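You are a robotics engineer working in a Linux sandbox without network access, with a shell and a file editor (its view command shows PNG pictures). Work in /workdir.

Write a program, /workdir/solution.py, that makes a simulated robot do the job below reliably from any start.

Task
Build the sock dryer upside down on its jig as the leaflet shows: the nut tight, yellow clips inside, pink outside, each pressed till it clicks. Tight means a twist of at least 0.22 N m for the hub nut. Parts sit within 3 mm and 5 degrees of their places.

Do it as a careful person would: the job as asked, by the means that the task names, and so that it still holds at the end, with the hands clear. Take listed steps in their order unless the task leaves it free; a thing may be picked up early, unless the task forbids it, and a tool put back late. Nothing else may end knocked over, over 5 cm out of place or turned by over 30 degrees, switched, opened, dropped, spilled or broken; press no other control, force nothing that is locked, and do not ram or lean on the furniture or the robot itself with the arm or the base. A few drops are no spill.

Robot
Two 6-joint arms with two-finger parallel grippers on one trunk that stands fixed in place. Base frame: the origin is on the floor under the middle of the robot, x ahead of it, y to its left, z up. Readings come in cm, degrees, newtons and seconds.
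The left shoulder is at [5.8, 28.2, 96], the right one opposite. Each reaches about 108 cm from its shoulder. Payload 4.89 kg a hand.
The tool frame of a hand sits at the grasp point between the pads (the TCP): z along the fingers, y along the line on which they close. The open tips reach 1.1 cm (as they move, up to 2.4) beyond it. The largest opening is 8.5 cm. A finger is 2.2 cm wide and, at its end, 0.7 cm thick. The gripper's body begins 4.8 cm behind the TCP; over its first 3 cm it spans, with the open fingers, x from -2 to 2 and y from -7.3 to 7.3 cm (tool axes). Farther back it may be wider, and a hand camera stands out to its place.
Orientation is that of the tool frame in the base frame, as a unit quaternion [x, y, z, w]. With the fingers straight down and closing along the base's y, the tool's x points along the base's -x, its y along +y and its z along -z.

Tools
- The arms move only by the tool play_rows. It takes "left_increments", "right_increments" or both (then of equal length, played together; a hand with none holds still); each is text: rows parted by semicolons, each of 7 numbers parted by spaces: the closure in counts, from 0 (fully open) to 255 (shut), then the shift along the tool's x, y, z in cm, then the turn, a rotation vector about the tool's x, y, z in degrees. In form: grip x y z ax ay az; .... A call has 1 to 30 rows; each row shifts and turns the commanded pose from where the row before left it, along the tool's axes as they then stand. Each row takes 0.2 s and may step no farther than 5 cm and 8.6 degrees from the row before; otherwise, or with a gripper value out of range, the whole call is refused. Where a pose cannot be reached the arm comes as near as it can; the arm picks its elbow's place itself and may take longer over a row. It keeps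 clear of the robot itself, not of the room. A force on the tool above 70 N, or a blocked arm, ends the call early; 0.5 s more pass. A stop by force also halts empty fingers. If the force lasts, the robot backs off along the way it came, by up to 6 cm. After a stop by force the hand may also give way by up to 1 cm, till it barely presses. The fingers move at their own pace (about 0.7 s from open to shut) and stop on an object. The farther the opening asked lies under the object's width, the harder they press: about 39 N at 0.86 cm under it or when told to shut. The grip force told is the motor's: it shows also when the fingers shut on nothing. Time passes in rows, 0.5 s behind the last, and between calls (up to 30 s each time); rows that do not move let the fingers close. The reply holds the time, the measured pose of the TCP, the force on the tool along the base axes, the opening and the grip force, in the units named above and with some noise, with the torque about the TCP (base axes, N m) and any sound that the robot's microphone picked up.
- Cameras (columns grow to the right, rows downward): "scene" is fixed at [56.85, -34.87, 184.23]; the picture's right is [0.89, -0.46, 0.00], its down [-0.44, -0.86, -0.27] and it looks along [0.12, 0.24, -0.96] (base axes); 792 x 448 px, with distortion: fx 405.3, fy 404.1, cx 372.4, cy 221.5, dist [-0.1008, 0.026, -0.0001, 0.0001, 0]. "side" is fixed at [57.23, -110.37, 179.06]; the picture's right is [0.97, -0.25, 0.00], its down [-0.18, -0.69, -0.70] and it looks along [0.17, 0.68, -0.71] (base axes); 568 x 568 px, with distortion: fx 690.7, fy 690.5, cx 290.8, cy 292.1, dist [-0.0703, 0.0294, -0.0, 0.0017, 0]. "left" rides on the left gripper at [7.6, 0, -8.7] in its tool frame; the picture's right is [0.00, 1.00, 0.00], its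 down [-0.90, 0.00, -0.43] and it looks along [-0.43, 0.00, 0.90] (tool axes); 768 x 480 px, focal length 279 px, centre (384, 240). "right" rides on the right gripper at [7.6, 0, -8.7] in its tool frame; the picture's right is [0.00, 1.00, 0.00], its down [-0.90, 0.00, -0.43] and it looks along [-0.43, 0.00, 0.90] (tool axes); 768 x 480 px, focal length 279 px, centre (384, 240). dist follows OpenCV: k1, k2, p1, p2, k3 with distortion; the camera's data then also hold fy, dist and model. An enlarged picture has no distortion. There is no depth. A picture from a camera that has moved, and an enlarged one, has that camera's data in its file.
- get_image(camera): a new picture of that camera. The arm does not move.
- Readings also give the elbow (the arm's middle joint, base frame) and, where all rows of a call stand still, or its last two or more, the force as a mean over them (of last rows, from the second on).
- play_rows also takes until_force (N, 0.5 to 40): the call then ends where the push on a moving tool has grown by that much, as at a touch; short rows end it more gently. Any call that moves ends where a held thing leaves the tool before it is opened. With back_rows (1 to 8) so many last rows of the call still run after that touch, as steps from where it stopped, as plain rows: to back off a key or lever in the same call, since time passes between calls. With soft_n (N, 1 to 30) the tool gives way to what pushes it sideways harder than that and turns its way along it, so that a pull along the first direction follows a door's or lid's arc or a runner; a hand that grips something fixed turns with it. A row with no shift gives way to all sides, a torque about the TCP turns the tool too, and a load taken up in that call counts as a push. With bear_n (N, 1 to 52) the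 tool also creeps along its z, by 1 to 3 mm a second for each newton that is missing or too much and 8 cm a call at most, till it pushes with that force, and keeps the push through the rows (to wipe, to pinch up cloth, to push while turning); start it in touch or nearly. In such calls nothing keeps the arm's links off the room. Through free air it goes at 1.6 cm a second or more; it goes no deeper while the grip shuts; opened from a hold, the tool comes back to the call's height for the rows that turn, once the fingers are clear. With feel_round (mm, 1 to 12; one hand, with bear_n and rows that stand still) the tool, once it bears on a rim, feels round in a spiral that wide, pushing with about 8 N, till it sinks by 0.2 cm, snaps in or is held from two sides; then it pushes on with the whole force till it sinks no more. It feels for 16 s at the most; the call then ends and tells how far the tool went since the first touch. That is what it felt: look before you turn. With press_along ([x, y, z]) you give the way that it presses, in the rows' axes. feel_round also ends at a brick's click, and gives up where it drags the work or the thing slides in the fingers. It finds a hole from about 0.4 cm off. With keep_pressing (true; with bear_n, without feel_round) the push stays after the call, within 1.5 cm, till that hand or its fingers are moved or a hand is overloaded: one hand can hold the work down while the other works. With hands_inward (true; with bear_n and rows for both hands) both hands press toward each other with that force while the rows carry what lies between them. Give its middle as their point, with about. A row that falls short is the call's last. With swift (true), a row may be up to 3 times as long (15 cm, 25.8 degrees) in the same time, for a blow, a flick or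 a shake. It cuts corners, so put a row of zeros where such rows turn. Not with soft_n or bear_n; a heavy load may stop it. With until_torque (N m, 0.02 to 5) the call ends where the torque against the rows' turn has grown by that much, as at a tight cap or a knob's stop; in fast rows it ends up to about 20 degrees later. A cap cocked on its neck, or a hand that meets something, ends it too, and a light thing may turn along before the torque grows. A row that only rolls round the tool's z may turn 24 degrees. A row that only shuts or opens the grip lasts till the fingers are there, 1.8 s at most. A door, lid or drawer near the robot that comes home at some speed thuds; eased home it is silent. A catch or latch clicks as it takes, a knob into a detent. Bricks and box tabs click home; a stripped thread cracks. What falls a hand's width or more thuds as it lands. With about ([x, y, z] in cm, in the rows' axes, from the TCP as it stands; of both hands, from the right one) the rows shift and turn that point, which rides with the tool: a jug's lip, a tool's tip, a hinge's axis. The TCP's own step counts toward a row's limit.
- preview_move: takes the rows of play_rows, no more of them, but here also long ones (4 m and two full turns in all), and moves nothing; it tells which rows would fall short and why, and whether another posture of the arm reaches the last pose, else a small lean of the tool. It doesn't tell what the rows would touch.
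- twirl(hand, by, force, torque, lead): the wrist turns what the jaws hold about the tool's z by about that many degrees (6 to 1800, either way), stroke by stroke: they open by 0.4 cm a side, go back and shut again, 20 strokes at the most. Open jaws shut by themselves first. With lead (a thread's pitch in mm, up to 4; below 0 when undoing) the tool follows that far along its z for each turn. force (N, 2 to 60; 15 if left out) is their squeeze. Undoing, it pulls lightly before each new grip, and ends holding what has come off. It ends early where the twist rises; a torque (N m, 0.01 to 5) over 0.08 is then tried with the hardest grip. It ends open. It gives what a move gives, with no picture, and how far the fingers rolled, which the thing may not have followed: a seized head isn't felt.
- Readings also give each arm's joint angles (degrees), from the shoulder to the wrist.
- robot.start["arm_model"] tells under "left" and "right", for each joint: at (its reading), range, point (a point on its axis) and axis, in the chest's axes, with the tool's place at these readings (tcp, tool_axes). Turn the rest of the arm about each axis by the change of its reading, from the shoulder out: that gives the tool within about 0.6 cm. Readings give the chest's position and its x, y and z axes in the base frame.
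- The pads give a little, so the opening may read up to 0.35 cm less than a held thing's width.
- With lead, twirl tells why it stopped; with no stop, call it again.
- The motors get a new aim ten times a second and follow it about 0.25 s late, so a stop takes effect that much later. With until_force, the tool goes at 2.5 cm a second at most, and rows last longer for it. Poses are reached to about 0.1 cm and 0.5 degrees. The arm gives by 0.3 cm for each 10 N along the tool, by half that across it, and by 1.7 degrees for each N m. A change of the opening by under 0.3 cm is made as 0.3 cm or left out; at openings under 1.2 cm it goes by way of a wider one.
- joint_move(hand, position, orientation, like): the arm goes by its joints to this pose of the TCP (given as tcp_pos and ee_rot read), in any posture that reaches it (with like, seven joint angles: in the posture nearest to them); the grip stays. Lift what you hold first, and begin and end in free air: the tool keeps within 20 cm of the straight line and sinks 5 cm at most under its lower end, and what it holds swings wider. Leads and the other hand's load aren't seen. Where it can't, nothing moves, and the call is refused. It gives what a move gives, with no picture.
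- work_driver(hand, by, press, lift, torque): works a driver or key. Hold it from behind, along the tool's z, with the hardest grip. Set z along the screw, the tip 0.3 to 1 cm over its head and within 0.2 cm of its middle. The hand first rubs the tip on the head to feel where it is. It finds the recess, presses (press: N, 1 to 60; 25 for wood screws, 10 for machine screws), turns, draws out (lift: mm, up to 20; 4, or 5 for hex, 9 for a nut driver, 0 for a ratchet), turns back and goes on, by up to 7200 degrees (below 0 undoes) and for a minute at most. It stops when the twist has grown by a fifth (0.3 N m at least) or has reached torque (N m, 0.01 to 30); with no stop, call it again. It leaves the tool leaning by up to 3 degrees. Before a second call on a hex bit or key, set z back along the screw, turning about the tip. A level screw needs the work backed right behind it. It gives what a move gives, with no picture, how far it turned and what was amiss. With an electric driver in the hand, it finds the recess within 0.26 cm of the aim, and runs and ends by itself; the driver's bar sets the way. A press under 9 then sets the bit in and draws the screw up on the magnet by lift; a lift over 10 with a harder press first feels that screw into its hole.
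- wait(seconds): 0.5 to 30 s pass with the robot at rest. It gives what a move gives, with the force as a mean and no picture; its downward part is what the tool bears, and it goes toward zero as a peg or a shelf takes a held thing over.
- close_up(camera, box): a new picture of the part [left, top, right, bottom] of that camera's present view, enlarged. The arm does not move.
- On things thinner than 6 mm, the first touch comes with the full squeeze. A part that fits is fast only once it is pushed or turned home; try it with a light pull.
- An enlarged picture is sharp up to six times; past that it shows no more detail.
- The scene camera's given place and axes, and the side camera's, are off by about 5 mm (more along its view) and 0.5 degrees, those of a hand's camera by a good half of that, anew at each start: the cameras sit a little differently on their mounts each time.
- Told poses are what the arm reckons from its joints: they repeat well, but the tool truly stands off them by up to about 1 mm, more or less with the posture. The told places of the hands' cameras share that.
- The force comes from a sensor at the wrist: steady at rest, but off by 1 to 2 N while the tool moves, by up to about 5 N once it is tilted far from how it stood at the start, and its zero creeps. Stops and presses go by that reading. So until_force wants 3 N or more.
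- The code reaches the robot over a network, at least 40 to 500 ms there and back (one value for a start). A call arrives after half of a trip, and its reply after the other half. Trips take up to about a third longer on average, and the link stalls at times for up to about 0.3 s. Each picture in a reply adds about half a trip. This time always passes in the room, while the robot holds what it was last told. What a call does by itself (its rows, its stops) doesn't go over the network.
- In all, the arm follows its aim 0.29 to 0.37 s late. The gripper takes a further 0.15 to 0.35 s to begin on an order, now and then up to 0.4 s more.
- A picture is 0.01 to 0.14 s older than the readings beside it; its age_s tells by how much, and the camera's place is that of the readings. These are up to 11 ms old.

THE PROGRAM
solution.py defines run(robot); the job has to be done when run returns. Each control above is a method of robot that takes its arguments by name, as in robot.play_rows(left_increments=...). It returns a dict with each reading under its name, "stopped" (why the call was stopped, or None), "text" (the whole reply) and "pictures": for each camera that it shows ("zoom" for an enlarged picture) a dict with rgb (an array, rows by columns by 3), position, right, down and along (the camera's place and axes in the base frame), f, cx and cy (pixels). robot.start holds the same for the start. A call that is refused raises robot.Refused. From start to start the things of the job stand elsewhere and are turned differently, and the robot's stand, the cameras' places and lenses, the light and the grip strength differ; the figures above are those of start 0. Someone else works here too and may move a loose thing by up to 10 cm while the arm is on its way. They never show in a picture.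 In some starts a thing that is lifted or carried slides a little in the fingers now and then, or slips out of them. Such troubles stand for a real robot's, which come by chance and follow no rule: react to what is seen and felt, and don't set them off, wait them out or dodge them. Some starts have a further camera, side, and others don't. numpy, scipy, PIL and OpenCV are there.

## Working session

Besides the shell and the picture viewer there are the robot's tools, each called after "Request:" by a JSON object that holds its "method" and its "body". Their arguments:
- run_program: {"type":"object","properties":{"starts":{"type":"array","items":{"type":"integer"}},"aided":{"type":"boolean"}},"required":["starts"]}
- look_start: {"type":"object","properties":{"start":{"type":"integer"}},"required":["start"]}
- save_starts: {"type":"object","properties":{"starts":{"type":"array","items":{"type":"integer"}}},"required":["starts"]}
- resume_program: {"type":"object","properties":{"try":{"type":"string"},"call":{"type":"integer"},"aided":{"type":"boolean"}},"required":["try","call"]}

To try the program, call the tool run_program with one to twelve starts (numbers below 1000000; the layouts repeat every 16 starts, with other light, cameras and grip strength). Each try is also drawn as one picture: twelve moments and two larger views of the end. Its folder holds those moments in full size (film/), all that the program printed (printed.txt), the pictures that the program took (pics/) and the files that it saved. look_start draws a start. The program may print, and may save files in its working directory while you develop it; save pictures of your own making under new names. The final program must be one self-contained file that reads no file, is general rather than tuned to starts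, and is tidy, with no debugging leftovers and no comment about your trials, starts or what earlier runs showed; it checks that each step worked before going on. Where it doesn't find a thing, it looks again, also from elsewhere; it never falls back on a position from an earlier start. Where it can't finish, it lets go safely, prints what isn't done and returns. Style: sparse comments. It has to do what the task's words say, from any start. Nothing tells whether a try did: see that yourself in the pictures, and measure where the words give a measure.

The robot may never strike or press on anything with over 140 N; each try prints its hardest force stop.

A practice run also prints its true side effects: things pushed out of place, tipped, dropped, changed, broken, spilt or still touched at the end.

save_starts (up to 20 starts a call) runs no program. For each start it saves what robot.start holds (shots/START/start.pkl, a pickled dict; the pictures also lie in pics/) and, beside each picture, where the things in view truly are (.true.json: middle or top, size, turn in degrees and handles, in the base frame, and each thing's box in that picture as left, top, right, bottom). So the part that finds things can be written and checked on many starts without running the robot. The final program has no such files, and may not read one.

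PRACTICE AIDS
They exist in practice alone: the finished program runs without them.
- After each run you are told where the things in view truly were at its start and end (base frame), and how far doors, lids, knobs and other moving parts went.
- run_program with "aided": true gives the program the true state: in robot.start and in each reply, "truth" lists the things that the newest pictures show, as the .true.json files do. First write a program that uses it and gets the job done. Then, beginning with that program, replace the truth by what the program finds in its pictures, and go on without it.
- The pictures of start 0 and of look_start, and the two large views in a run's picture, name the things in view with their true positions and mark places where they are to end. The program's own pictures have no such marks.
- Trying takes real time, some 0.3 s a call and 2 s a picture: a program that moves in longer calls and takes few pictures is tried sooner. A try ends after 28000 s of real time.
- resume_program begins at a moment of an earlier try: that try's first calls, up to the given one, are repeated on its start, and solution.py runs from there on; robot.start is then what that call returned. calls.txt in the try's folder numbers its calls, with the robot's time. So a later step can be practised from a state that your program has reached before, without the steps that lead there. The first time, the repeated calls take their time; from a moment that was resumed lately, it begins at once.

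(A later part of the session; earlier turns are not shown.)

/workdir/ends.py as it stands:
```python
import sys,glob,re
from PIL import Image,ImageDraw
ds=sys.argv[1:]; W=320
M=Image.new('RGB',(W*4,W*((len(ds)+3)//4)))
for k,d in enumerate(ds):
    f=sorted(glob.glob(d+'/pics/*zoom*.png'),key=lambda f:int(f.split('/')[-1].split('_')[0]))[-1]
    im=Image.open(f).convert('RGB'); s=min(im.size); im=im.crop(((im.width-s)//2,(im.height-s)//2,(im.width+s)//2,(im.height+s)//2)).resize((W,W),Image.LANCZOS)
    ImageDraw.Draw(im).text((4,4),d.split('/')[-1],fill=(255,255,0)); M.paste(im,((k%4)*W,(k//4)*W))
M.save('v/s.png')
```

Request:
{"method": "run_program", "body": {"starts": [116,117,118,119,120,121,122,123,124,125,126,129], "aided": false}}

```text
start 116: the program ran to its end; ended at 900 s after 471 calls; force stops 0; side effects: none; picture: runs/060_start116/film.png
truly, at the start (base frame, cm): dryer arm middle [70.2, 23.4, 74.7], turned 69.0 degrees; dryer arm middle [64.2, -24.6, 74.7], turned -71.0 degrees; dryer arm middle [93.5, 43.3, 74.7], turned -8.0 degrees; dryer arm middle [83.5, -17.9, 74.7], turned -159.0 degrees; dryer arm middle [73.3, 39.7, 74.7], turned 74.0 degrees; dryer arm middle [68.5, -42.5, 74.7], turned 95.0 degrees; hub nut middle [106.8, 34.5, 75.2], turned -164.0 degrees; yellow sock clip middle [80.0, 38.0, 78.0], turned -90.0 degrees; yellow sock clip middle [80.0, 32.5, 78.0], turned -90.0 degrees; yellow sock clip middle [80.0, 27.0, 78.0], turned -90.0 degrees; yellow sock clip middle [85.6, 38.0, 78.0], turned -90.0 degrees; yellow sock clip middle [85.6, 32.5, 78.0], turned -90.0 degrees; yellow sock clip middle [85.6, 27.0, 78.0], turned -90.0 degrees; pink sock clip middle [80.0, -25.0, 78.0], turned -90.0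 degrees; pink sock clip middle [80.0, -30.5, 78.0], turned -90.0 degrees; pink sock clip middle [80.0, -36.0, 78.0], turned -90.0 degrees
truly, at the end (base frame, cm): dryer arm middle [78.2, 9.7, 76.3], turned 90.0 degrees; dryer arm middle [70.6, 5.3, 76.3], turned 150.0 degrees; dryer arm middle [85.8, 5.4, 76.3], turned 31.0 degrees; dryer arm middle [85.8, -3.5, 76.3], turned -30.0 degrees; dryer arm middle [70.6, -3.4, 76.3], turned -149.0 degrees; dryer arm middle [78.3, -7.8, 76.3], turned -90.0 degrees; hub nut middle [78.3, 1.0, 78.0], turned 70.0 degrees; yellow sock clip middle [70.4, 5.4, 79.4], turned -30.0 degrees; yellow sock clip middle [78.2, 10.1, 79.4], turned -91.0 degrees; yellow sock clip middle [86.1, -3.6, 79.4], turned 150.0 degrees; yellow sock clip middle [70.4, -3.6, 79.4], turned 31.0 degrees; yellow sock clip middle [78.3, -8.1, 79.4], turned 91.0 degrees; yellow sock clip middle [86.1, 5.6, 79.4], turned -149.0 degrees; pink sock clip middle [90.9, 8.4, 79.4], turned 31.0 degrees; pink sock clip middle [78.3, -13.7, 79.4], turned 90.0 degrees; pink sock clip middle [65.5, -6.5, 79.4], turned -149.0 degrees
The dryer is built.

start 117: the program ran to its end; ended at 1163 s after 568 calls; force stops 0; side effects: none; picture: runs/060_start117/film.png
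truly, at the start (base frame, cm): dryer arm middle [71.7, 7.8, 74.7], turned 54.0 degrees; dryer arm middle [111.1, -32.5, 74.7], turned -1.0 degrees; dryer arm middle [77.2, 23.6, 74.7], turned -59.0 degrees; dryer arm middle [68.6, -27.3, 74.7], turned -95.0 degrees; dryer arm middle [74.8, 38.3, 74.7], turned -49.0 degrees; dryer arm middle [74.9, -53.0, 74.7], turned 175.0 degrees; hub nut middle [96.7, 10.2, 75.2], turned -98.0 degrees; yellow sock clip middle [85.0, 28.0, 78.0], turned -90.0 degrees; yellow sock clip middle [85.0, 22.5, 78.0], turned -90.0 degrees; yellow sock clip middle [85.0, 17.0, 78.0], turned -90.0 degrees; yellow sock clip middle [90.6, 28.0, 78.0], turned -90.0 degrees; yellow sock clip middle [90.6, 22.5, 78.0], turned -90.0 degrees; yellow sock clip middle [90.6, 17.0, 78.0], turned -90.0 degrees; pink sock clip middle [85.0, -35.0, 78.0], turned -90.0 degrees; pink sock clip middle [85.0, -40.5, 78.0], turned -90.0 degrees; pink sock clip middle [85.0, -46.0, 78.0], turned -90.0 degrees
truly, at the end (base frame, cm): dryer arm middle [75.6, -13.4, 76.3], turned -150.0 degrees; dryer arm middle [83.1, -0.2, 76.3], turned 91.0 degrees; dryer arm middle [90.8, -13.5, 76.3], turned -30.0 degrees; dryer arm middle [83.3, -17.8, 76.3], turned -89.0 degrees; dryer arm middle [90.8, -4.6, 76.3], turned 30.0 degrees; dryer arm middle [75.6, -4.7, 76.3], turned 150.0 degrees; hub nut middle [83.2, -9.0, 78.0], turned 162.0 degrees; yellow sock clip middle [75.3, -4.5, 79.4], turned -30.0 degrees; yellow sock clip middle [91.1, -13.6, 79.4], turned 150.0 degrees; yellow sock clip middle [91.1, -4.4, 79.4], turned -150.0 degrees; yellow sock clip middle [75.3, -13.6, 79.4], turned 29.0 degrees; yellow sock clip middle [83.3, -18.1, 79.4], turned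 90.0 degrees; yellow sock clip middle [83.1, 0.2, 79.4], turned -89.0 degrees; pink sock clip middle [95.9, -1.6, 79.4], turned 31.0 degrees; pink sock clip middle [83.4, -23.7, 79.4], turned 91.0 degrees; pink sock clip middle [70.5, -16.4, 79.4], turned 31.0 degrees
Trouble: the arm isn't where it was.
Trouble: the pink clip slipped out.
Trouble: the pink clip lay awkwardly and must be laid down anew.
The dryer is built.

start 118: the program ran to its end; ended at 1282 s after 650 calls; force stops 0; side effects: none; picture: runs/060_start118/film.png
truly, at the start (base frame, cm): dryer arm middle [101.5, 32.4, 74.7], turned 69.0 degrees; dryer arm middle [64.3, -32.5, 74.7], turned -109.0 degrees; dryer arm middle [64.7, 33.1, 74.7], turned 66.0 degrees; dryer arm middle [73.3, -25.7, 74.7], turned 80.0 degrees; dryer arm middle [72.2, 31.3, 74.7], turned 80.0 degrees; dryer arm middle [60.2, -1.6, 74.7], turned 95.0 degrees; hub nut middle [95.0, 17.7, 75.2], turned -129.0 degrees; yellow sock clip middle [80.0, 38.0, 78.0], turned -90.0 degrees; yellow sock clip middle [80.0, 32.5, 78.0], turned -90.0 degrees; yellow sock clip middle [80.0, 27.0, 78.0], turned -90.0 degrees; yellow sock clip middle [85.6, 38.0, 78.0], turned -90.0 degrees; yellow sock clip middle [85.6, 32.5, 78.0], turned -90.0 degrees; yellow sock clip middle [85.6, 27.0, 78.0], turned -90.0 degrees; pink sock clip middle [80.0, -25.0, 78.0], turned -90.0 degrees; pink sock clip middle [80.0, -30.5, 78.0], turned -90.0 degrees; pink sock clip middle [80.0, -36.0, 78.0], turned -90.0 degrees
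truly, at the end (base frame, cm): dryer arm middle [85.9, 5.4, 76.3], turned 31.0 degrees; dryer arm middle [78.3, -7.9, 76.3], turned -90.0 degrees; dryer arm middle [78.2, 9.7, 76.3], turned 91.0 degrees; dryer arm middle [85.9, -3.4, 76.3], turned -30.0 degrees; dryer arm middle [70.7, -3.4, 76.3], turned -150.0 degrees; dryer arm middle [70.7, 5.3, 76.3], turned 150.0 degrees; hub nut middle [78.3, 0.9, 78.0], turned 75.0 degrees; yellow sock clip middle [70.4, 5.5, 79.4], turned 151.0 degrees; yellow sock clip middle [78.2, 10.0, 79.4], turned -90.0 degrees; yellow sock clip middle [86.2, -3.6, 79.4], turned 149.0 degrees; yellow sock clip middle [70.4, -3.5, 79.4], turned 30.0 degrees; yellow sock clip middle [78.3, -8.2, 79.4], turned -90.0 degrees; yellow sock clip middle [86.2, 5.6, 79.4], turned -150.0 degrees; pink sock clip middle [91.0, -6.4, 79.4], turned 150.0 degrees; pink sock clip middle [78.3, -13.8, 79.4], turned 89.0 degrees; pink sock clip middle [65.6, 8.3, 79.4], turned -30.0 degrees
Trouble: the yellow clip slipped out.
Trouble: the yellow clip lay awkwardly and must be laid down anew.
Trouble: the yellow clip slipped out.
The dryer is built.

start 119: the program ran to its end; ended at 929 s after 464 calls; force stops 0; side effects: none; picture: runs/060_start119/film.png
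truly, at the start (base frame, cm): dryer arm middle [66.4, 31.0, 74.7], turned 76.0 degrees; dryer arm middle [73.5, -27.3, 74.7], turned 80.0 degrees; dryer arm middle [59.9, 33.2, 74.7], turned -90.0 degrees; dryer arm middle [92.1, -24.2, 74.7], turned -100.0 degrees; dryer arm middle [66.2, 17.1, 74.7], turned -150.0 degrees; dryer arm middle [65.7, -28.0, 74.7], turned -69.0 degrees; hub nut middle [82.0, 47.2, 75.2], turned -93.0 degrees; yellow sock clip middle [80.0, 38.0, 78.0], turned -90.0 degrees; yellow sock clip middle [80.0, 32.5, 78.0], turned -90.0 degrees; yellow sock clip middle [80.0, 27.0, 78.0], turned -90.0 degrees; yellow sock clip middle [85.6, 38.0, 78.0], turned -90.0 degrees; yellow sock clip middle [85.6, 32.5, 78.0], turned -90.0 degrees; yellow sock clip middle [85.6, 27.0, 78.0], turned -90.0 degrees; pink sock clip middle [80.0, -25.0, 78.0], turned -90.0 degrees; pink sock clip middle [80.0, -30.5, 78.0], turned -90.0 degrees; pink sock clip middle [80.0, -36.0, 78.0], turned -90.0 degrees
truly, at the end (base frame, cm): dryer arm middle [85.8, -3.5, 76.3], turned -31.0 degrees; dryer arm middle [70.7, 5.4, 76.3], turned 150.0 degrees; dryer arm middle [70.7, -3.5, 76.3], turned -150.0 degrees; dryer arm middle [78.2, 9.8, 76.3], turned 90.0 degrees; dryer arm middle [85.9, 5.3, 76.3], turned 30.0 degrees; dryer arm middle [78.3, -7.8, 76.3], turned -90.0 degrees; hub nut middle [78.3, 1.0, 78.0], turned -10.0 degrees; yellow sock clip middle [70.4, 5.6, 79.4], turned -30.0 degrees; yellow sock clip middle [78.2, 10.1, 79.4], turned -88.0 degrees; yellow sock clip middle [86.1, -3.7, 79.4], turned 150.0 degrees; yellow sock clip middle [70.4, -3.6, 79.4], turned 30.0 degrees; yellow sock clip middle [78.3, -8.1, 79.4], turned 90.0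 degrees; yellow sock clip middle [86.2, 5.5, 79.4], turned -149.0 degrees; pink sock clip middle [90.9, -6.5, 79.4], turned 150.0 degrees; pink sock clip middle [78.3, -13.7, 79.4], turned 91.0 degrees; pink sock clip middle [65.6, -6.5, 79.4], turned 30.0 degrees
The dryer is built.

start 120: the program ran to its end; ended at 1104 s after 529 calls; force stops 0; side effects: none; picture: runs/060_start120/film.png
truly, at the start (base frame, cm): dryer arm middle [67.0, 26.6, 74.7], turned 100.0 degrees; dryer arm middle [71.3, -32.8, 74.7], turned -95.0 degrees; dryer arm middle [70.4, 13.6, 74.7], turned -155.0 degrees; dryer arm middle [65.9, -18.9, 74.7], turned 103.0 degrees; dryer arm middle [76.1, 37.9, 74.7], turned 110.0 degrees; dryer arm middle [100.0, -27.0, 74.7], turned -114.0 degrees; hub nut middle [109.2, 22.5, 75.2], turned 23.0 degrees; yellow sock clip middle [85.0, 33.0, 78.0], turned -90.0 degrees; yellow sock clip middle [85.0, 27.5, 78.0], turned -90.0 degrees; yellow sock clip middle [85.0, 22.0, 78.0], turned -90.0 degrees; yellow sock clip middle [90.6, 33.0, 78.0], turned -90.0 degrees; yellow sock clip middle [90.6, 27.5, 78.0], turned -90.0 degrees; yellow sock clip middle [90.6, 22.0, 78.0], turned -90.0 degrees; pink sock clip middle [85.0, -30.0, 78.0], turned -90.0 degrees; pink sock clip middle [85.0, -35.5, 78.0], turned -90.0 degrees; pink sock clip middle [85.0, -41.0, 78.0], turned -90.0 degrees
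truly, at the end (base frame, cm): dryer arm middle [83.3, 4.7, 76.3], turned 90.0 degrees; dryer arm middle [83.3, -12.8, 76.3], turned -90.0 degrees; dryer arm middle [90.9, 0.4, 76.3], turned 30.0 degrees; dryer arm middle [75.7, -8.5, 76.3], turned -149.0 degrees; dryer arm middle [90.9, -8.4, 76.3], turned -30.0 degrees; dryer arm middle [75.6, 0.2, 76.3], turned 151.0 degrees; hub nut middle [83.3, -4.0, 78.0], turned 143.0 degrees; yellow sock clip middle [75.3, 0.4, 79.4], turned 150.0 degrees; yellow sock clip middle [83.3, -13.2, 79.4], turned 90.0 degrees; yellow sock clip middle [91.2, 0.5, 79.4], turned -150.0 degrees; yellow sock clip middle [75.4, -8.6, 79.4], turned 31.0 degrees; yellow sock clip middle [83.3, 5.0, 79.4], turned -90.0 degrees; yellow sock clip middle [91.2, -8.5, 79.4], turned 149.0 degrees; pink sock clip middle [96.0, 3.4, 79.4], turned 30.0 degrees; pink sock clip middle [83.3, -18.8, 79.4], turned 89.0 degrees; pink sock clip middle [70.5, 3.1, 79.4], turned -29.0 degrees
Trouble: the arm isn't where it was.
The dryer is built.

start 121: the program ran to its end; ended at 1244 s after 572 calls; force stops 0; side effects: none; picture: runs/060_start121/film.png
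truly, at the start (base frame, cm): dryer arm middle [85.7, 6.7, 74.7], turned 165.0 degrees; dryer arm middle [72.0, -44.8, 74.7], turned 13.0 degrees; dryer arm middle [107.2, 17.1, 74.7], turned 17.0 degrees; dryer arm middle [80.4, -33.2, 74.7], turned 5.0 degrees; dryer arm middle [79.1, 26.8, 74.7], turned -92.0 degrees; dryer arm middle [103.2, -49.0, 74.7], turned 69.0 degrees; hub nut middle [95.8, -29.9, 75.2], turned -97.0 degrees; yellow sock clip middle [85.0, 23.0, 78.0], turned -90.0 degrees; yellow sock clip middle [85.0, 17.5, 78.0], turned -90.0 degrees; yellow sock clip middle [85.0, 12.0, 78.0], turned -90.0 degrees; yellow sock clip middle [90.6, 23.0, 78.0], turned -90.0 degrees; yellow sock clip middle [90.6, 17.5, 78.0], turned -90.0 degrees; yellow sock clip middle [90.6, 12.0, 78.0], turned -90.0 degrees; pink sock clip middle [85.0, -40.0, 78.0], turned -90.0 degrees; pink sock clip middle [85.0, -45.5, 78.0], turned -90.0 degrees; pink sock clip middle [85.0, -51.0, 78.0], turned -90.0 degrees
truly, at the end (base frame, cm): dryer arm middle [90.8, -9.6, 76.3], turned 30.0 degrees; dryer arm middle [75.6, -18.3, 76.3], turned -150.0 degrees; dryer arm middle [90.9, -18.3, 76.3], turned -30.0 degrees; dryer arm middle [83.2, -22.8, 76.3], turned -90.0 degrees; dryer arm middle [83.2, -5.2, 76.3], turned 90.0 degrees; dryer arm middle [75.6, -9.6, 76.3], turned 150.0 degrees; hub nut middle [83.2, -14.0, 78.0], turned -36.0 degrees; yellow sock clip middle [75.3, -9.4, 79.4], turned 150.0 degrees; yellow sock clip middle [91.2, -18.5, 79.4], turned 150.0 degrees; yellow sock clip middle [91.1, -9.4, 79.4], turned -150.0 degrees; yellow sock clip middle [75.3, -18.5, 79.4], turned -150.0 degrees; yellow sock clip middle [83.2, -23.1, 79.4],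 turned 90.0 degrees; yellow sock clip middle [83.2, -4.9, 79.4], turned 90.0 degrees; pink sock clip middle [95.9, -6.6, 79.4], turned -150.0 degrees; pink sock clip middle [83.2, -28.7, 79.4], turned 90.0 degrees; pink sock clip middle [70.5, -21.3, 79.4], turned 30.0 degrees
Trouble: the arm didn't come up.
Trouble: the pink clip slipped out.
The dryer is built.

start 122: the program ran to its end; ended at 1051 s after 520 calls; force stops 0; side effects: none; picture: runs/060_start122/film.png
truly, at the start (base frame, cm): dryer arm middle [66.9, 12.9, 74.7], turned 83.0 degrees; dryer arm middle [71.9, -39.5, 74.7], turned 96.0 degrees; dryer arm middle [71.0, 20.7, 74.7], turned 88.0 degrees; dryer arm middle [70.6, -24.8, 74.7], turned -18.0 degrees; dryer arm middle [99.6, 11.3, 74.7], turned 3.0 degrees; dryer arm middle [102.6, -53.9, 74.7], turned 0.0 degrees; hub nut middle [78.3, 22.0, 75.2], turned -88.0 degrees; yellow sock clip middle [85.0, 28.0, 78.0], turned -90.0 degrees; yellow sock clip middle [85.0, 22.5, 78.0], turned -90.0 degrees; yellow sock clip middle [85.0, 17.0, 78.0], turned -90.0 degrees; yellow sock clip middle [90.6, 28.0, 78.0], turned -90.0 degrees; yellow sock clip middle [90.6, 22.5, 78.0], turned -90.0 degrees; yellow sock clip middle [90.6, 17.0, 78.0], turned -90.0 degrees; pink sock clip middle [85.0, -35.0, 78.0], turned -90.0 degrees; pink sock clip middle [85.0, -40.5, 78.0], turned -90.0 degrees; pink sock clip middle [85.0, -46.0, 78.0], turned -90.0 degrees
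truly, at the end (base frame, cm): dryer arm middle [75.7, -4.6, 76.3], turned 150.0 degrees; dryer arm middle [83.3, -17.8, 76.3], turned -89.0 degrees; dryer arm middle [90.8, -13.4, 76.3], turned -30.0 degrees; dryer arm middle [75.6, -13.4, 76.3], turned -150.0 degrees; dryer arm middle [90.9, -4.7, 76.3], turned 29.0 degrees; dryer arm middle [83.3, -0.2, 76.3], turned 90.0 degrees; hub nut middle [83.2, -9.0, 78.0], turned -67.0 degrees; yellow sock clip middle [75.4, -4.4, 79.4], turned -31.0 degrees; yellow sock clip middle [91.1, -13.6, 79.4], turned 150.0 degrees; yellow sock clip middle [91.2, -4.5, 79.4], turned -150.0 degrees; yellow sock clip middle [75.3, -13.5, 79.4], turned 30.0 degrees; yellow sock clip middle [83.3, -18.1, 79.4], turned 90.0 degrees; yellow sock clip middle [83.3, 0.1, 79.4], turned -90.0 degrees; pink sock clip middle [96.0, -16.4, 79.4], turned 150.0 degrees; pink sock clip middle [83.3, -23.7, 79.4], turned 90.0 degrees; pink sock clip middle [70.6, -1.6, 79.4], turned -30.0 degrees
The dryer is built.

start 123: the program ran to its end; ended at 1006 s after 511 calls; force stops 0; side effects: none; picture: runs/060_start123/film.png
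truly, at the start (base frame, cm): dryer arm middle [63.8, 25.7, 74.7], turned -108.0 degrees; dryer arm middle [74.3, -25.2, 74.7], turned 9.0 degrees; dryer arm middle [72.5, 12.5, 74.7], turned -155.0 degrees; dryer arm middle [66.8, -35.7, 74.7], turned -175.0 degrees; dryer arm middle [60.3, 3.5, 74.7], turned 89.0 degrees; dryer arm middle [69.6, -50.6, 74.7], turned -26.0 degrees; hub nut middle [72.5, 27.3, 75.2], turned 171.0 degrees; yellow sock clip middle [80.0, 33.0, 78.0], turned -90.0 degrees; yellow sock clip middle [80.0, 27.5, 78.0], turned -90.0 degrees; yellow sock clip middle [80.0, 22.0, 78.0], turned -90.0 degrees; yellow sock clip middle [85.6, 33.0, 78.0], turned -90.0 degrees; yellow sock clip middle [85.6, 27.5, 78.0], turned -90.0 degrees; yellow sock clip middle [85.6, 22.0, 78.0], turned -90.0 degrees; pink sock clip middle [80.0, -30.0, 78.0], turned -90.0 degrees; pink sock clip middle [80.0, -35.5, 78.0], turned -90.0 degrees; pink sock clip middle [80.0, -41.0, 78.0], turned -90.0 degrees
truly, at the end (base frame, cm): dryer arm middle [86.0, 0.3, 76.3], turned 29.0 degrees; dryer arm middle [70.6, -8.3, 76.3], turned -151.0 degrees; dryer arm middle [85.8, -8.5, 76.3], turned -31.0 degrees; dryer arm middle [78.2, -12.8, 76.3], turned -90.0 degrees; dryer arm middle [78.3, 4.8, 76.3], turned 90.0 degrees; dryer arm middle [70.7, 0.5, 76.3], turned 150.0 degrees; hub nut middle [78.3, -4.0, 78.0], turned -105.0 degrees; yellow sock clip middle [70.4, 0.6, 79.4], turned -30.0 degrees; yellow sock clip middle [78.3, 5.1, 79.4], turned -90.0 degrees; yellow sock clip middle [86.1, -8.6, 79.4], turned 149.0 degrees; yellow sock clip middle [70.3, -8.4, 79.4], turned 30.0 degrees; yellow sock clip middle [78.2, -13.1, 79.4], turned 90.0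 degrees; yellow sock clip middle [86.2, 0.5, 79.4], turned -151.0 degrees; pink sock clip middle [91.1, 3.2, 79.4], turned -150.0 degrees; pink sock clip middle [78.2, -18.7, 79.4], turned 89.0 degrees; pink sock clip middle [65.6, 3.4, 79.4], turned -30.0 degrees
Trouble: the hub nut isn't where it was.
The dryer is built.

start 124: the program ran to its end; ended at 1066 s after 550 calls; force stops 0; side effects: none; picture: runs/060_start124/film.png
truly, at the start (base frame, cm): dryer arm middle [68.0, 25.3, 74.7], turned 151.0 degrees; dryer arm middle [68.5, -22.4, 74.7], turned -164.0 degrees; dryer arm middle [97.1, 31.4, 74.7], turned 76.0 degrees; dryer arm middle [96.0, -27.5, 74.7], turned 66.0 degrees; dryer arm middle [67.6, 41.6, 74.7], turned 88.0 degrees; dryer arm middle [97.2, -7.7, 74.7], turned 83.0 degrees; hub nut middle [96.0, 12.1, 75.2], turned -172.0 degrees; yellow sock clip middle [80.0, 38.0, 78.0], turned -90.0 degrees; yellow sock clip middle [80.0, 32.5, 78.0], turned -90.0 degrees; yellow sock clip middle [80.0, 27.0, 78.0], turned -90.0 degrees; yellow sock clip middle [85.6, 38.0, 78.0], turned -90.0 degrees; yellow sock clip middle [85.6, 32.5, 78.0], turned -90.0 degrees; yellow sock clip middle [85.6, 27.0, 78.0], turned -90.0 degrees; pink sock clip middle [80.0, -25.0, 78.0], turned -90.0 degrees; pink sock clip middle [80.0, -30.5, 78.0], turned -90.0 degrees; pink sock clip middle [80.0, -36.0, 78.0], turned -90.0 degrees
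truly, at the end (base frame, cm): dryer arm middle [85.9, 5.4, 76.3], turned 30.0 degrees; dryer arm middle [70.7, -3.4, 76.3], turned -150.0 degrees; dryer arm middle [85.8, -3.5, 76.3], turned -30.0 degrees; dryer arm middle [78.4, -7.8, 76.3], turned -90.0 degrees; dryer arm middle [78.3, 9.7, 76.3], turned 90.0 degrees; dryer arm middle [70.7, 5.5, 76.3], turned 149.0 degrees; hub nut middle [78.3, 1.0, 78.0], turned -154.0 degrees; yellow sock clip middle [70.4, 5.6, 79.4], turned 149.0 degrees; yellow sock clip middle [78.3, 10.0, 79.4], turned -90.0 degrees; yellow sock clip middle [86.1, -3.6, 79.4], turned 150.0 degrees; yellow sock clip middle [70.4, -3.6, 79.4], turned 31.0 degrees; yellow sock clip middle [78.4, -8.1, 79.4], turned 91.0 degrees; yellow sock clip middle [86.2, 5.6, 79.4], turned -150.0 degrees; pink sock clip middle [91.0, -6.5, 79.4], turned 149.0 degrees; pink sock clip middle [78.4, -13.7, 79.4], turned 89.0 degrees; pink sock clip middle [65.5, -6.4, 79.4], turned 30.0 degrees
Trouble: the pink clip slipped out.
The dryer is built.

start 125: the program ran to its end; ended at 1108 s after 546 calls; force stops 0; side effects: none; picture: runs/060_start125/film.png
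truly, at the start (base frame, cm): dryer arm middle [68.4, 17.0, 74.7], turned 173.0 degrees; dryer arm middle [73.1, -52.5, 74.7], turned -118.0 degrees; dryer arm middle [90.8, 9.5, 74.7], turned -19.0 degrees; dryer arm middle [58.9, -5.2, 74.7], turned 98.0 degrees; dryer arm middle [69.6, 27.9, 74.7], turned 72.0 degrees; dryer arm middle [97.9, -31.1, 74.7], turned 24.0 degrees; hub nut middle [85.8, 42.1, 75.2], turned 159.0 degrees; yellow sock clip middle [80.0, 33.0, 78.0], turned -90.0 degrees; yellow sock clip middle [80.0, 27.5, 78.0], turned -90.0 degrees; yellow sock clip middle [80.0, 22.0, 78.0], turned -90.0 degrees; yellow sock clip middle [85.6, 33.0, 78.0], turned -90.0 degrees; yellow sock clip middle [85.6, 27.5, 78.0], turned -90.0 degrees; yellow sock clip middle [85.6, 22.0, 78.0], turned -90.0 degrees; pink sock clip middle [80.0, -30.0, 78.0], turned -90.0 degrees; pink sock clip middle [80.0, -35.5, 78.0], turned -90.0 degrees; pink sock clip middle [80.0, -41.0, 78.0], turned -90.0 degrees
truly, at the end (base frame, cm): dryer arm middle [78.3, 4.8, 76.3], turned 89.0 degrees; dryer arm middle [78.3, -12.7, 76.3], turned -90.0 degrees; dryer arm middle [85.8, -8.4, 76.3], turned -30.0 degrees; dryer arm middle [70.6, 0.4, 76.3], turned 150.0 degrees; dryer arm middle [85.9, 0.4, 76.3], turned 30.0 degrees; dryer arm middle [70.7, -8.4, 76.3], turned -149.0 degrees; hub nut middle [78.3, -3.9, 78.0], turned 122.0 degrees; yellow sock clip middle [70.3, 0.6, 79.4], turned 150.0 degrees; yellow sock clip middle [78.3, 5.1, 79.4], turned -90.0 degrees; yellow sock clip middle [86.1, -8.5, 79.4], turned 150.0 degrees; yellow sock clip middle [70.4, -8.6, 79.4], turned 31.0 degrees; yellow sock clip middle [78.3, -13.1, 79.4], turned 90.0 degrees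; yellow sock clip middle [86.1, 0.5, 79.4], turned -149.0 degrees; pink sock clip middle [91.0, -11.3, 79.4], turned 150.0 degrees; pink sock clip middle [78.3, -18.7, 79.4], turned 90.0 degrees; pink sock clip middle [65.6, -11.5, 79.4], turned 31.0 degrees
Trouble: the pink clip slipped out.
The dryer is built.

start 126: the program ran to its end; ended at 1451 s after 612 calls; force stops 0; side effects: none; picture: runs/060_start126/film.png
truly, at the start (base frame, cm): dryer arm middle [61.3, 12.8, 74.7], turned 75.0 degrees; dryer arm middle [92.6, -37.5, 74.7], turned -65.0 degrees; dryer arm middle [72.7, 19.0, 74.7], turned -76.0 degrees; dryer arm middle [66.8, -36.9, 74.7], turned 1.0 degrees; dryer arm middle [99.0, 36.0, 74.7], turned 42.0 degrees; dryer arm middle [66.6, -58.4, 74.7], turned -72.0 degrees; hub nut middle [95.5, 16.3, 75.2], turned 1.0 degrees; yellow sock clip middle [80.0, 28.0, 78.0], turned -90.0 degrees; yellow sock clip middle [80.0, 22.5, 78.0], turned -90.0 degrees; yellow sock clip middle [80.0, 17.0, 78.0], turned -90.0 degrees; yellow sock clip middle [85.6, 28.0, 78.0], turned -90.0 degrees; yellow sock clip middle [85.6, 22.5, 78.0], turned -90.0 degrees; yellow sock clip middle [85.6, 17.0, 78.0], turned -90.0 degrees; pink sock clip middle [80.0, -35.0, 78.0], turned -90.0 degrees; pink sock clip middle [80.0, -40.5, 78.0], turned -90.0 degrees; pink sock clip middle [80.0, -46.0, 78.0], turned -90.0 degrees
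truly, at the end (base frame, cm): dryer arm middle [78.4, -0.2, 76.3], turned 90.0 degrees; dryer arm middle [86.0, -13.3, 76.3], turned -29.0 degrees; dryer arm middle [70.7, -4.6, 76.3], turned 151.0 degrees; dryer arm middle [78.3, -17.8, 76.3], turned -90.0 degrees; dryer arm middle [85.9, -4.6, 76.3], turned 30.0 degrees; dryer arm middle [70.7, -13.3, 76.3], turned -150.0 degrees; hub nut middle [78.3, -9.0, 78.0], turned -129.0 degrees; yellow sock clip middle [70.4, -13.5, 79.4], turned 31.0 degrees; yellow sock clip middle [78.3, -18.1, 79.4], turned -91.0 degrees; yellow sock clip middle [86.3, -13.5, 79.4], turned 151.0 degrees; yellow sock clip middle [70.4, -4.4, 79.4], turned 151.0 degrees; yellow sock clip middle [78.4, 0.1, 79.4], turned -89.0 degrees; yellow sock clip middle [86.2, -4.4, 79.4], turned -149.0 degrees; pink sock clip middle [91.0, -1.6, 79.4], turned -150.0 degrees; pink sock clip middle [78.4, 5.7, 79.4], turned -91.0 degrees; pink sock clip middle [65.6, -16.3, 79.4], turned 29.0 degrees
The dryer is built.

start 129: the program ran to its end; ended at 1193 s after 589 calls; force stops 0; side effects: none; picture: runs/060_start129/film.png
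truly, at the start (base frame, cm): dryer arm middle [70.6, 19.6, 74.7], turned 38.0 degrees; dryer arm middle [73.7, -22.8, 74.7], turned -44.0 degrees; dryer arm middle [101.2, 44.1, 74.7], turned 94.0 degrees; dryer arm middle [100.8, -11.3, 74.7], turned -111.0 degrees; dryer arm middle [101.9, 33.9, 74.7], turned -180.0 degrees; dryer arm middle [89.0, -43.5, 74.7], turned 171.0 degrees; hub nut middle [99.0, 22.1, 75.2], turned 127.0 degrees; yellow sock clip middle [85.0, 38.0, 78.0], turned -90.0 degrees; yellow sock clip middle [85.0, 32.5, 78.0], turned -90.0 degrees; yellow sock clip middle [85.0, 27.0, 78.0], turned -90.0 degrees; yellow sock clip middle [90.6, 38.0, 78.0], turned -90.0 degrees; yellow sock clip middle [90.6, 32.5, 78.0], turned -90.0 degrees; yellow sock clip middle [90.6, 27.0, 78.0], turned -90.0 degrees; pink sock clip middle [85.0, -25.0, 78.0], turned -90.0 degrees; pink sock clip middle [85.0, -30.5, 78.0], turned -90.0 degrees; pink sock clip middle [85.0, -36.0, 78.0], turned -90.0 degrees
truly, at the end (base frame, cm): dryer arm middle [83.4, 9.8, 76.3], turned 89.0 degrees; dryer arm middle [83.2, -7.8, 76.3], turned -91.0 degrees; dryer arm middle [91.0, 5.4, 76.3], turned 30.0 degrees; dryer arm middle [75.8, 5.5, 76.3], turned 150.0 degrees; dryer arm middle [90.9, -3.4, 76.3], turned -30.0 degrees; dryer arm middle [75.7, -3.3, 76.3], turned -150.0 degrees; hub nut middle [83.3, 1.1, 78.0], turned -4.0 degrees; yellow sock clip middle [75.5, 5.7, 79.4], turned 150.0 degrees; yellow sock clip middle [83.4, 10.1, 79.4], turned -89.0 degrees; yellow sock clip middle [91.2, -3.5, 79.4], turned 151.0 degrees; yellow sock clip middle [75.4, -3.5, 79.4], turned 30.0 degrees; yellow sock clip middle [83.2, -8.1, 79.4], turned 89.0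 degrees; yellow sock clip middle [91.3, 5.6, 79.4], turned 30.0 degrees; pink sock clip middle [96.0, -6.3, 79.4], turned -30.0 degrees; pink sock clip middle [83.5, 15.7, 79.4], turned 90.0 degrees; pink sock clip middle [70.6, -6.3, 79.4], turned 30.0 degrees
The dryer is built.
```

```bash
cd /workdir && python3 ends.py runs/060_start* ; for d in runs/060_*; do echo "$(basename $d) $(grep -h '^tight' $d/log.txt | tr '\n' ' ') proud max $(grep ^proud $d/log.txt | sort -k2 -n | tail -1 | cut -d' ' -f2) dryer $(grep -c ^dryer $d/log.txt) minarea $(grep ^dryer $d/log.txt | sed 's/.*\] \(-\?[0-9.]*\) \[.*/\1/' | sort -n | head -1) snaps $(grep -c 'heard: snap' $d/log.txt | awk '{print $1/2}') $(grep ^misses $d/log.txt | tail -1)"; done
```

```text
060_start116 tight 0.42  proud max 0.099 dryer 5 minarea 3.364 snaps 12 misses [ 0.106  0.122  0.175  0.079  0.039 -0.088]
060_start117 tight 0.38  proud max 0.141 dryer 6 minarea 3.025 snaps 12 misses [ 0.085  0.244  0.171 -0.     0.06  -0.157]
060_start118 tight 0.39  proud max 0.144 dryer 16 minarea 1.628 snaps 12 misses [ 0.053  0.172  0.085 -0.085 -0.084 -0.075]
060_start119 tight 0.38  proud max 0.107 dryer 6 minarea 4.867 snaps 12 misses [ 0.006  0.096 -0.072  0.111  0.007 -0.226]
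060_start120 tight 0.56  proud max 0.123 dryer 10 minarea 1.496 snaps 12 misses [ 0.01  -0.014  0.203  0.13   0.015  0.014]
060_start121 tight 0.43  proud max 0.135 dryer 9 minarea 2.736 snaps 12 misses [ 0.035  0.086 -0.013 -0.086 -0.172  0.136]
060_start122 tight 0.49  proud max 0.152 dryer 8 minarea 4.294 snaps 12 misses [-0.15  -0.018 -0.05  -0.1    0.053 -0.096]
060_start123 tight 0.38  proud max 0.119 dryer 9 minarea 2.932 snaps 12 misses [-0.207 -0.073 -0.124 -0.241 -0.067 -0.194]
060_start124 tight 0.68  proud max 0.114 dryer 9 minarea 3.096 snaps 12 misses [ 0.051  0.023 -0.189 -0.029  0.137 -0.146]
060_start125 tight 0.39  proud max 0.151 dryer 9 minarea 3.143 snaps 12 misses [ 0.016 -0.095 -0.005  0.137  0.047 -0.04 ]
060_start126 tight 0.38  proud max 0.083 dryer 19 minarea 2.021 snaps 12 misses [ 0.033 -0.13  -0.004 -0.088  0.045  0.22 ]
060_start129 tight 0.46  proud max 0.122 dryer 14 minarea 3.636 snaps 12 misses [ 0.001 -0.206 -0.222 -0.033 -0.141  0.043]
```

View /workdir/v/s.png

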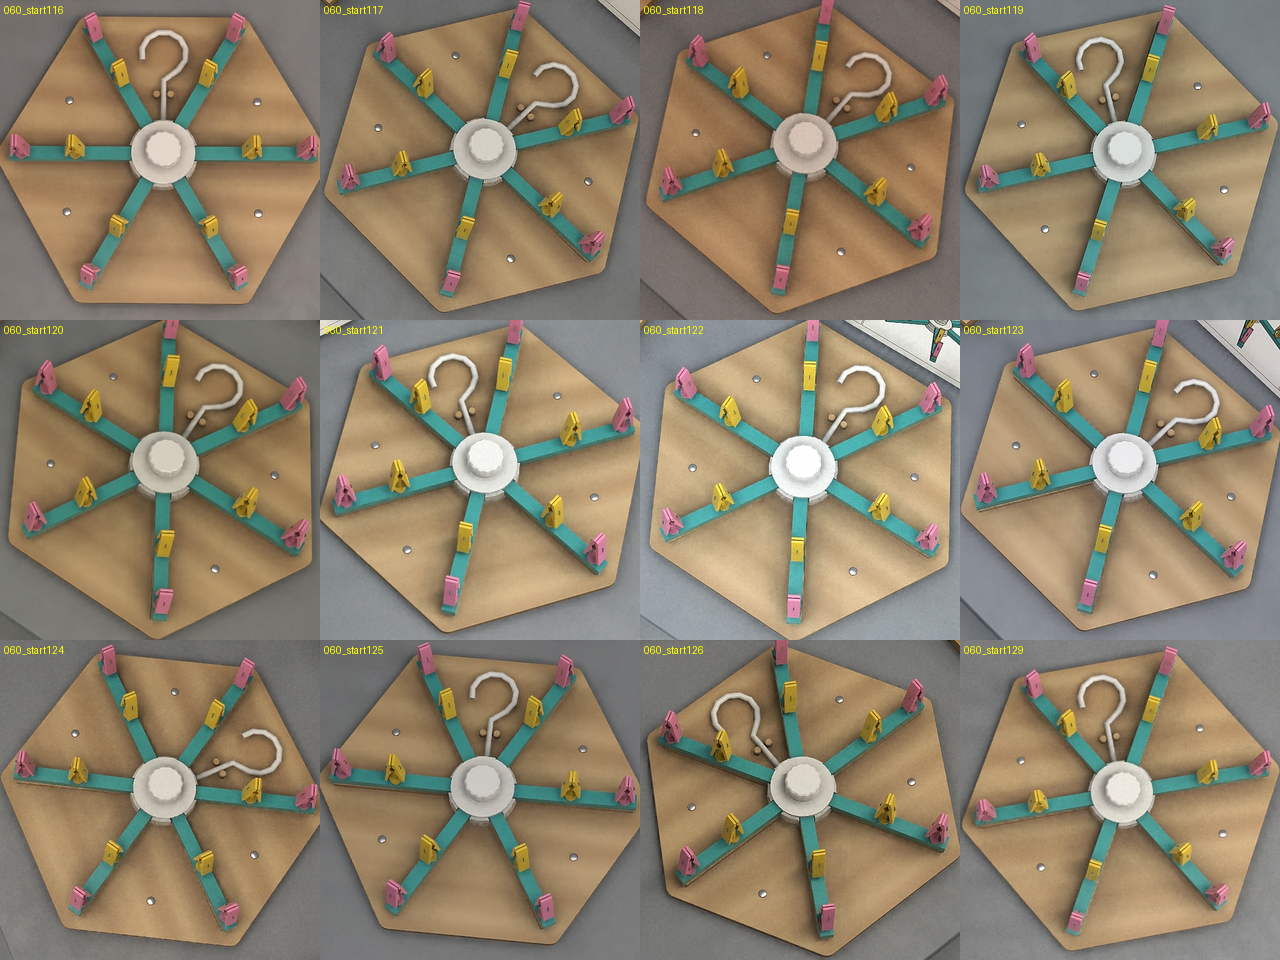

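```bash
cd /workdir && python3 fin.py && cp final.py solution.py && python3 -m py_compile solution.py && wc -l solution.py && grep -n -i -E "dbg|debug|trial|start [0-9]|run [0-9]|truth|open\(|pickle|imwrite|\.save" solution.py; awk '{ if (length($0)>m) m=length($0) } END {print m}' solution.py; grep -c "#" solution.py
```

```text
lines 2125 once: ['Exception', 'callable', 'map', 'next', 'run', 'str'] longest 127 over 130: 0
2125 solution.py
127
25
```

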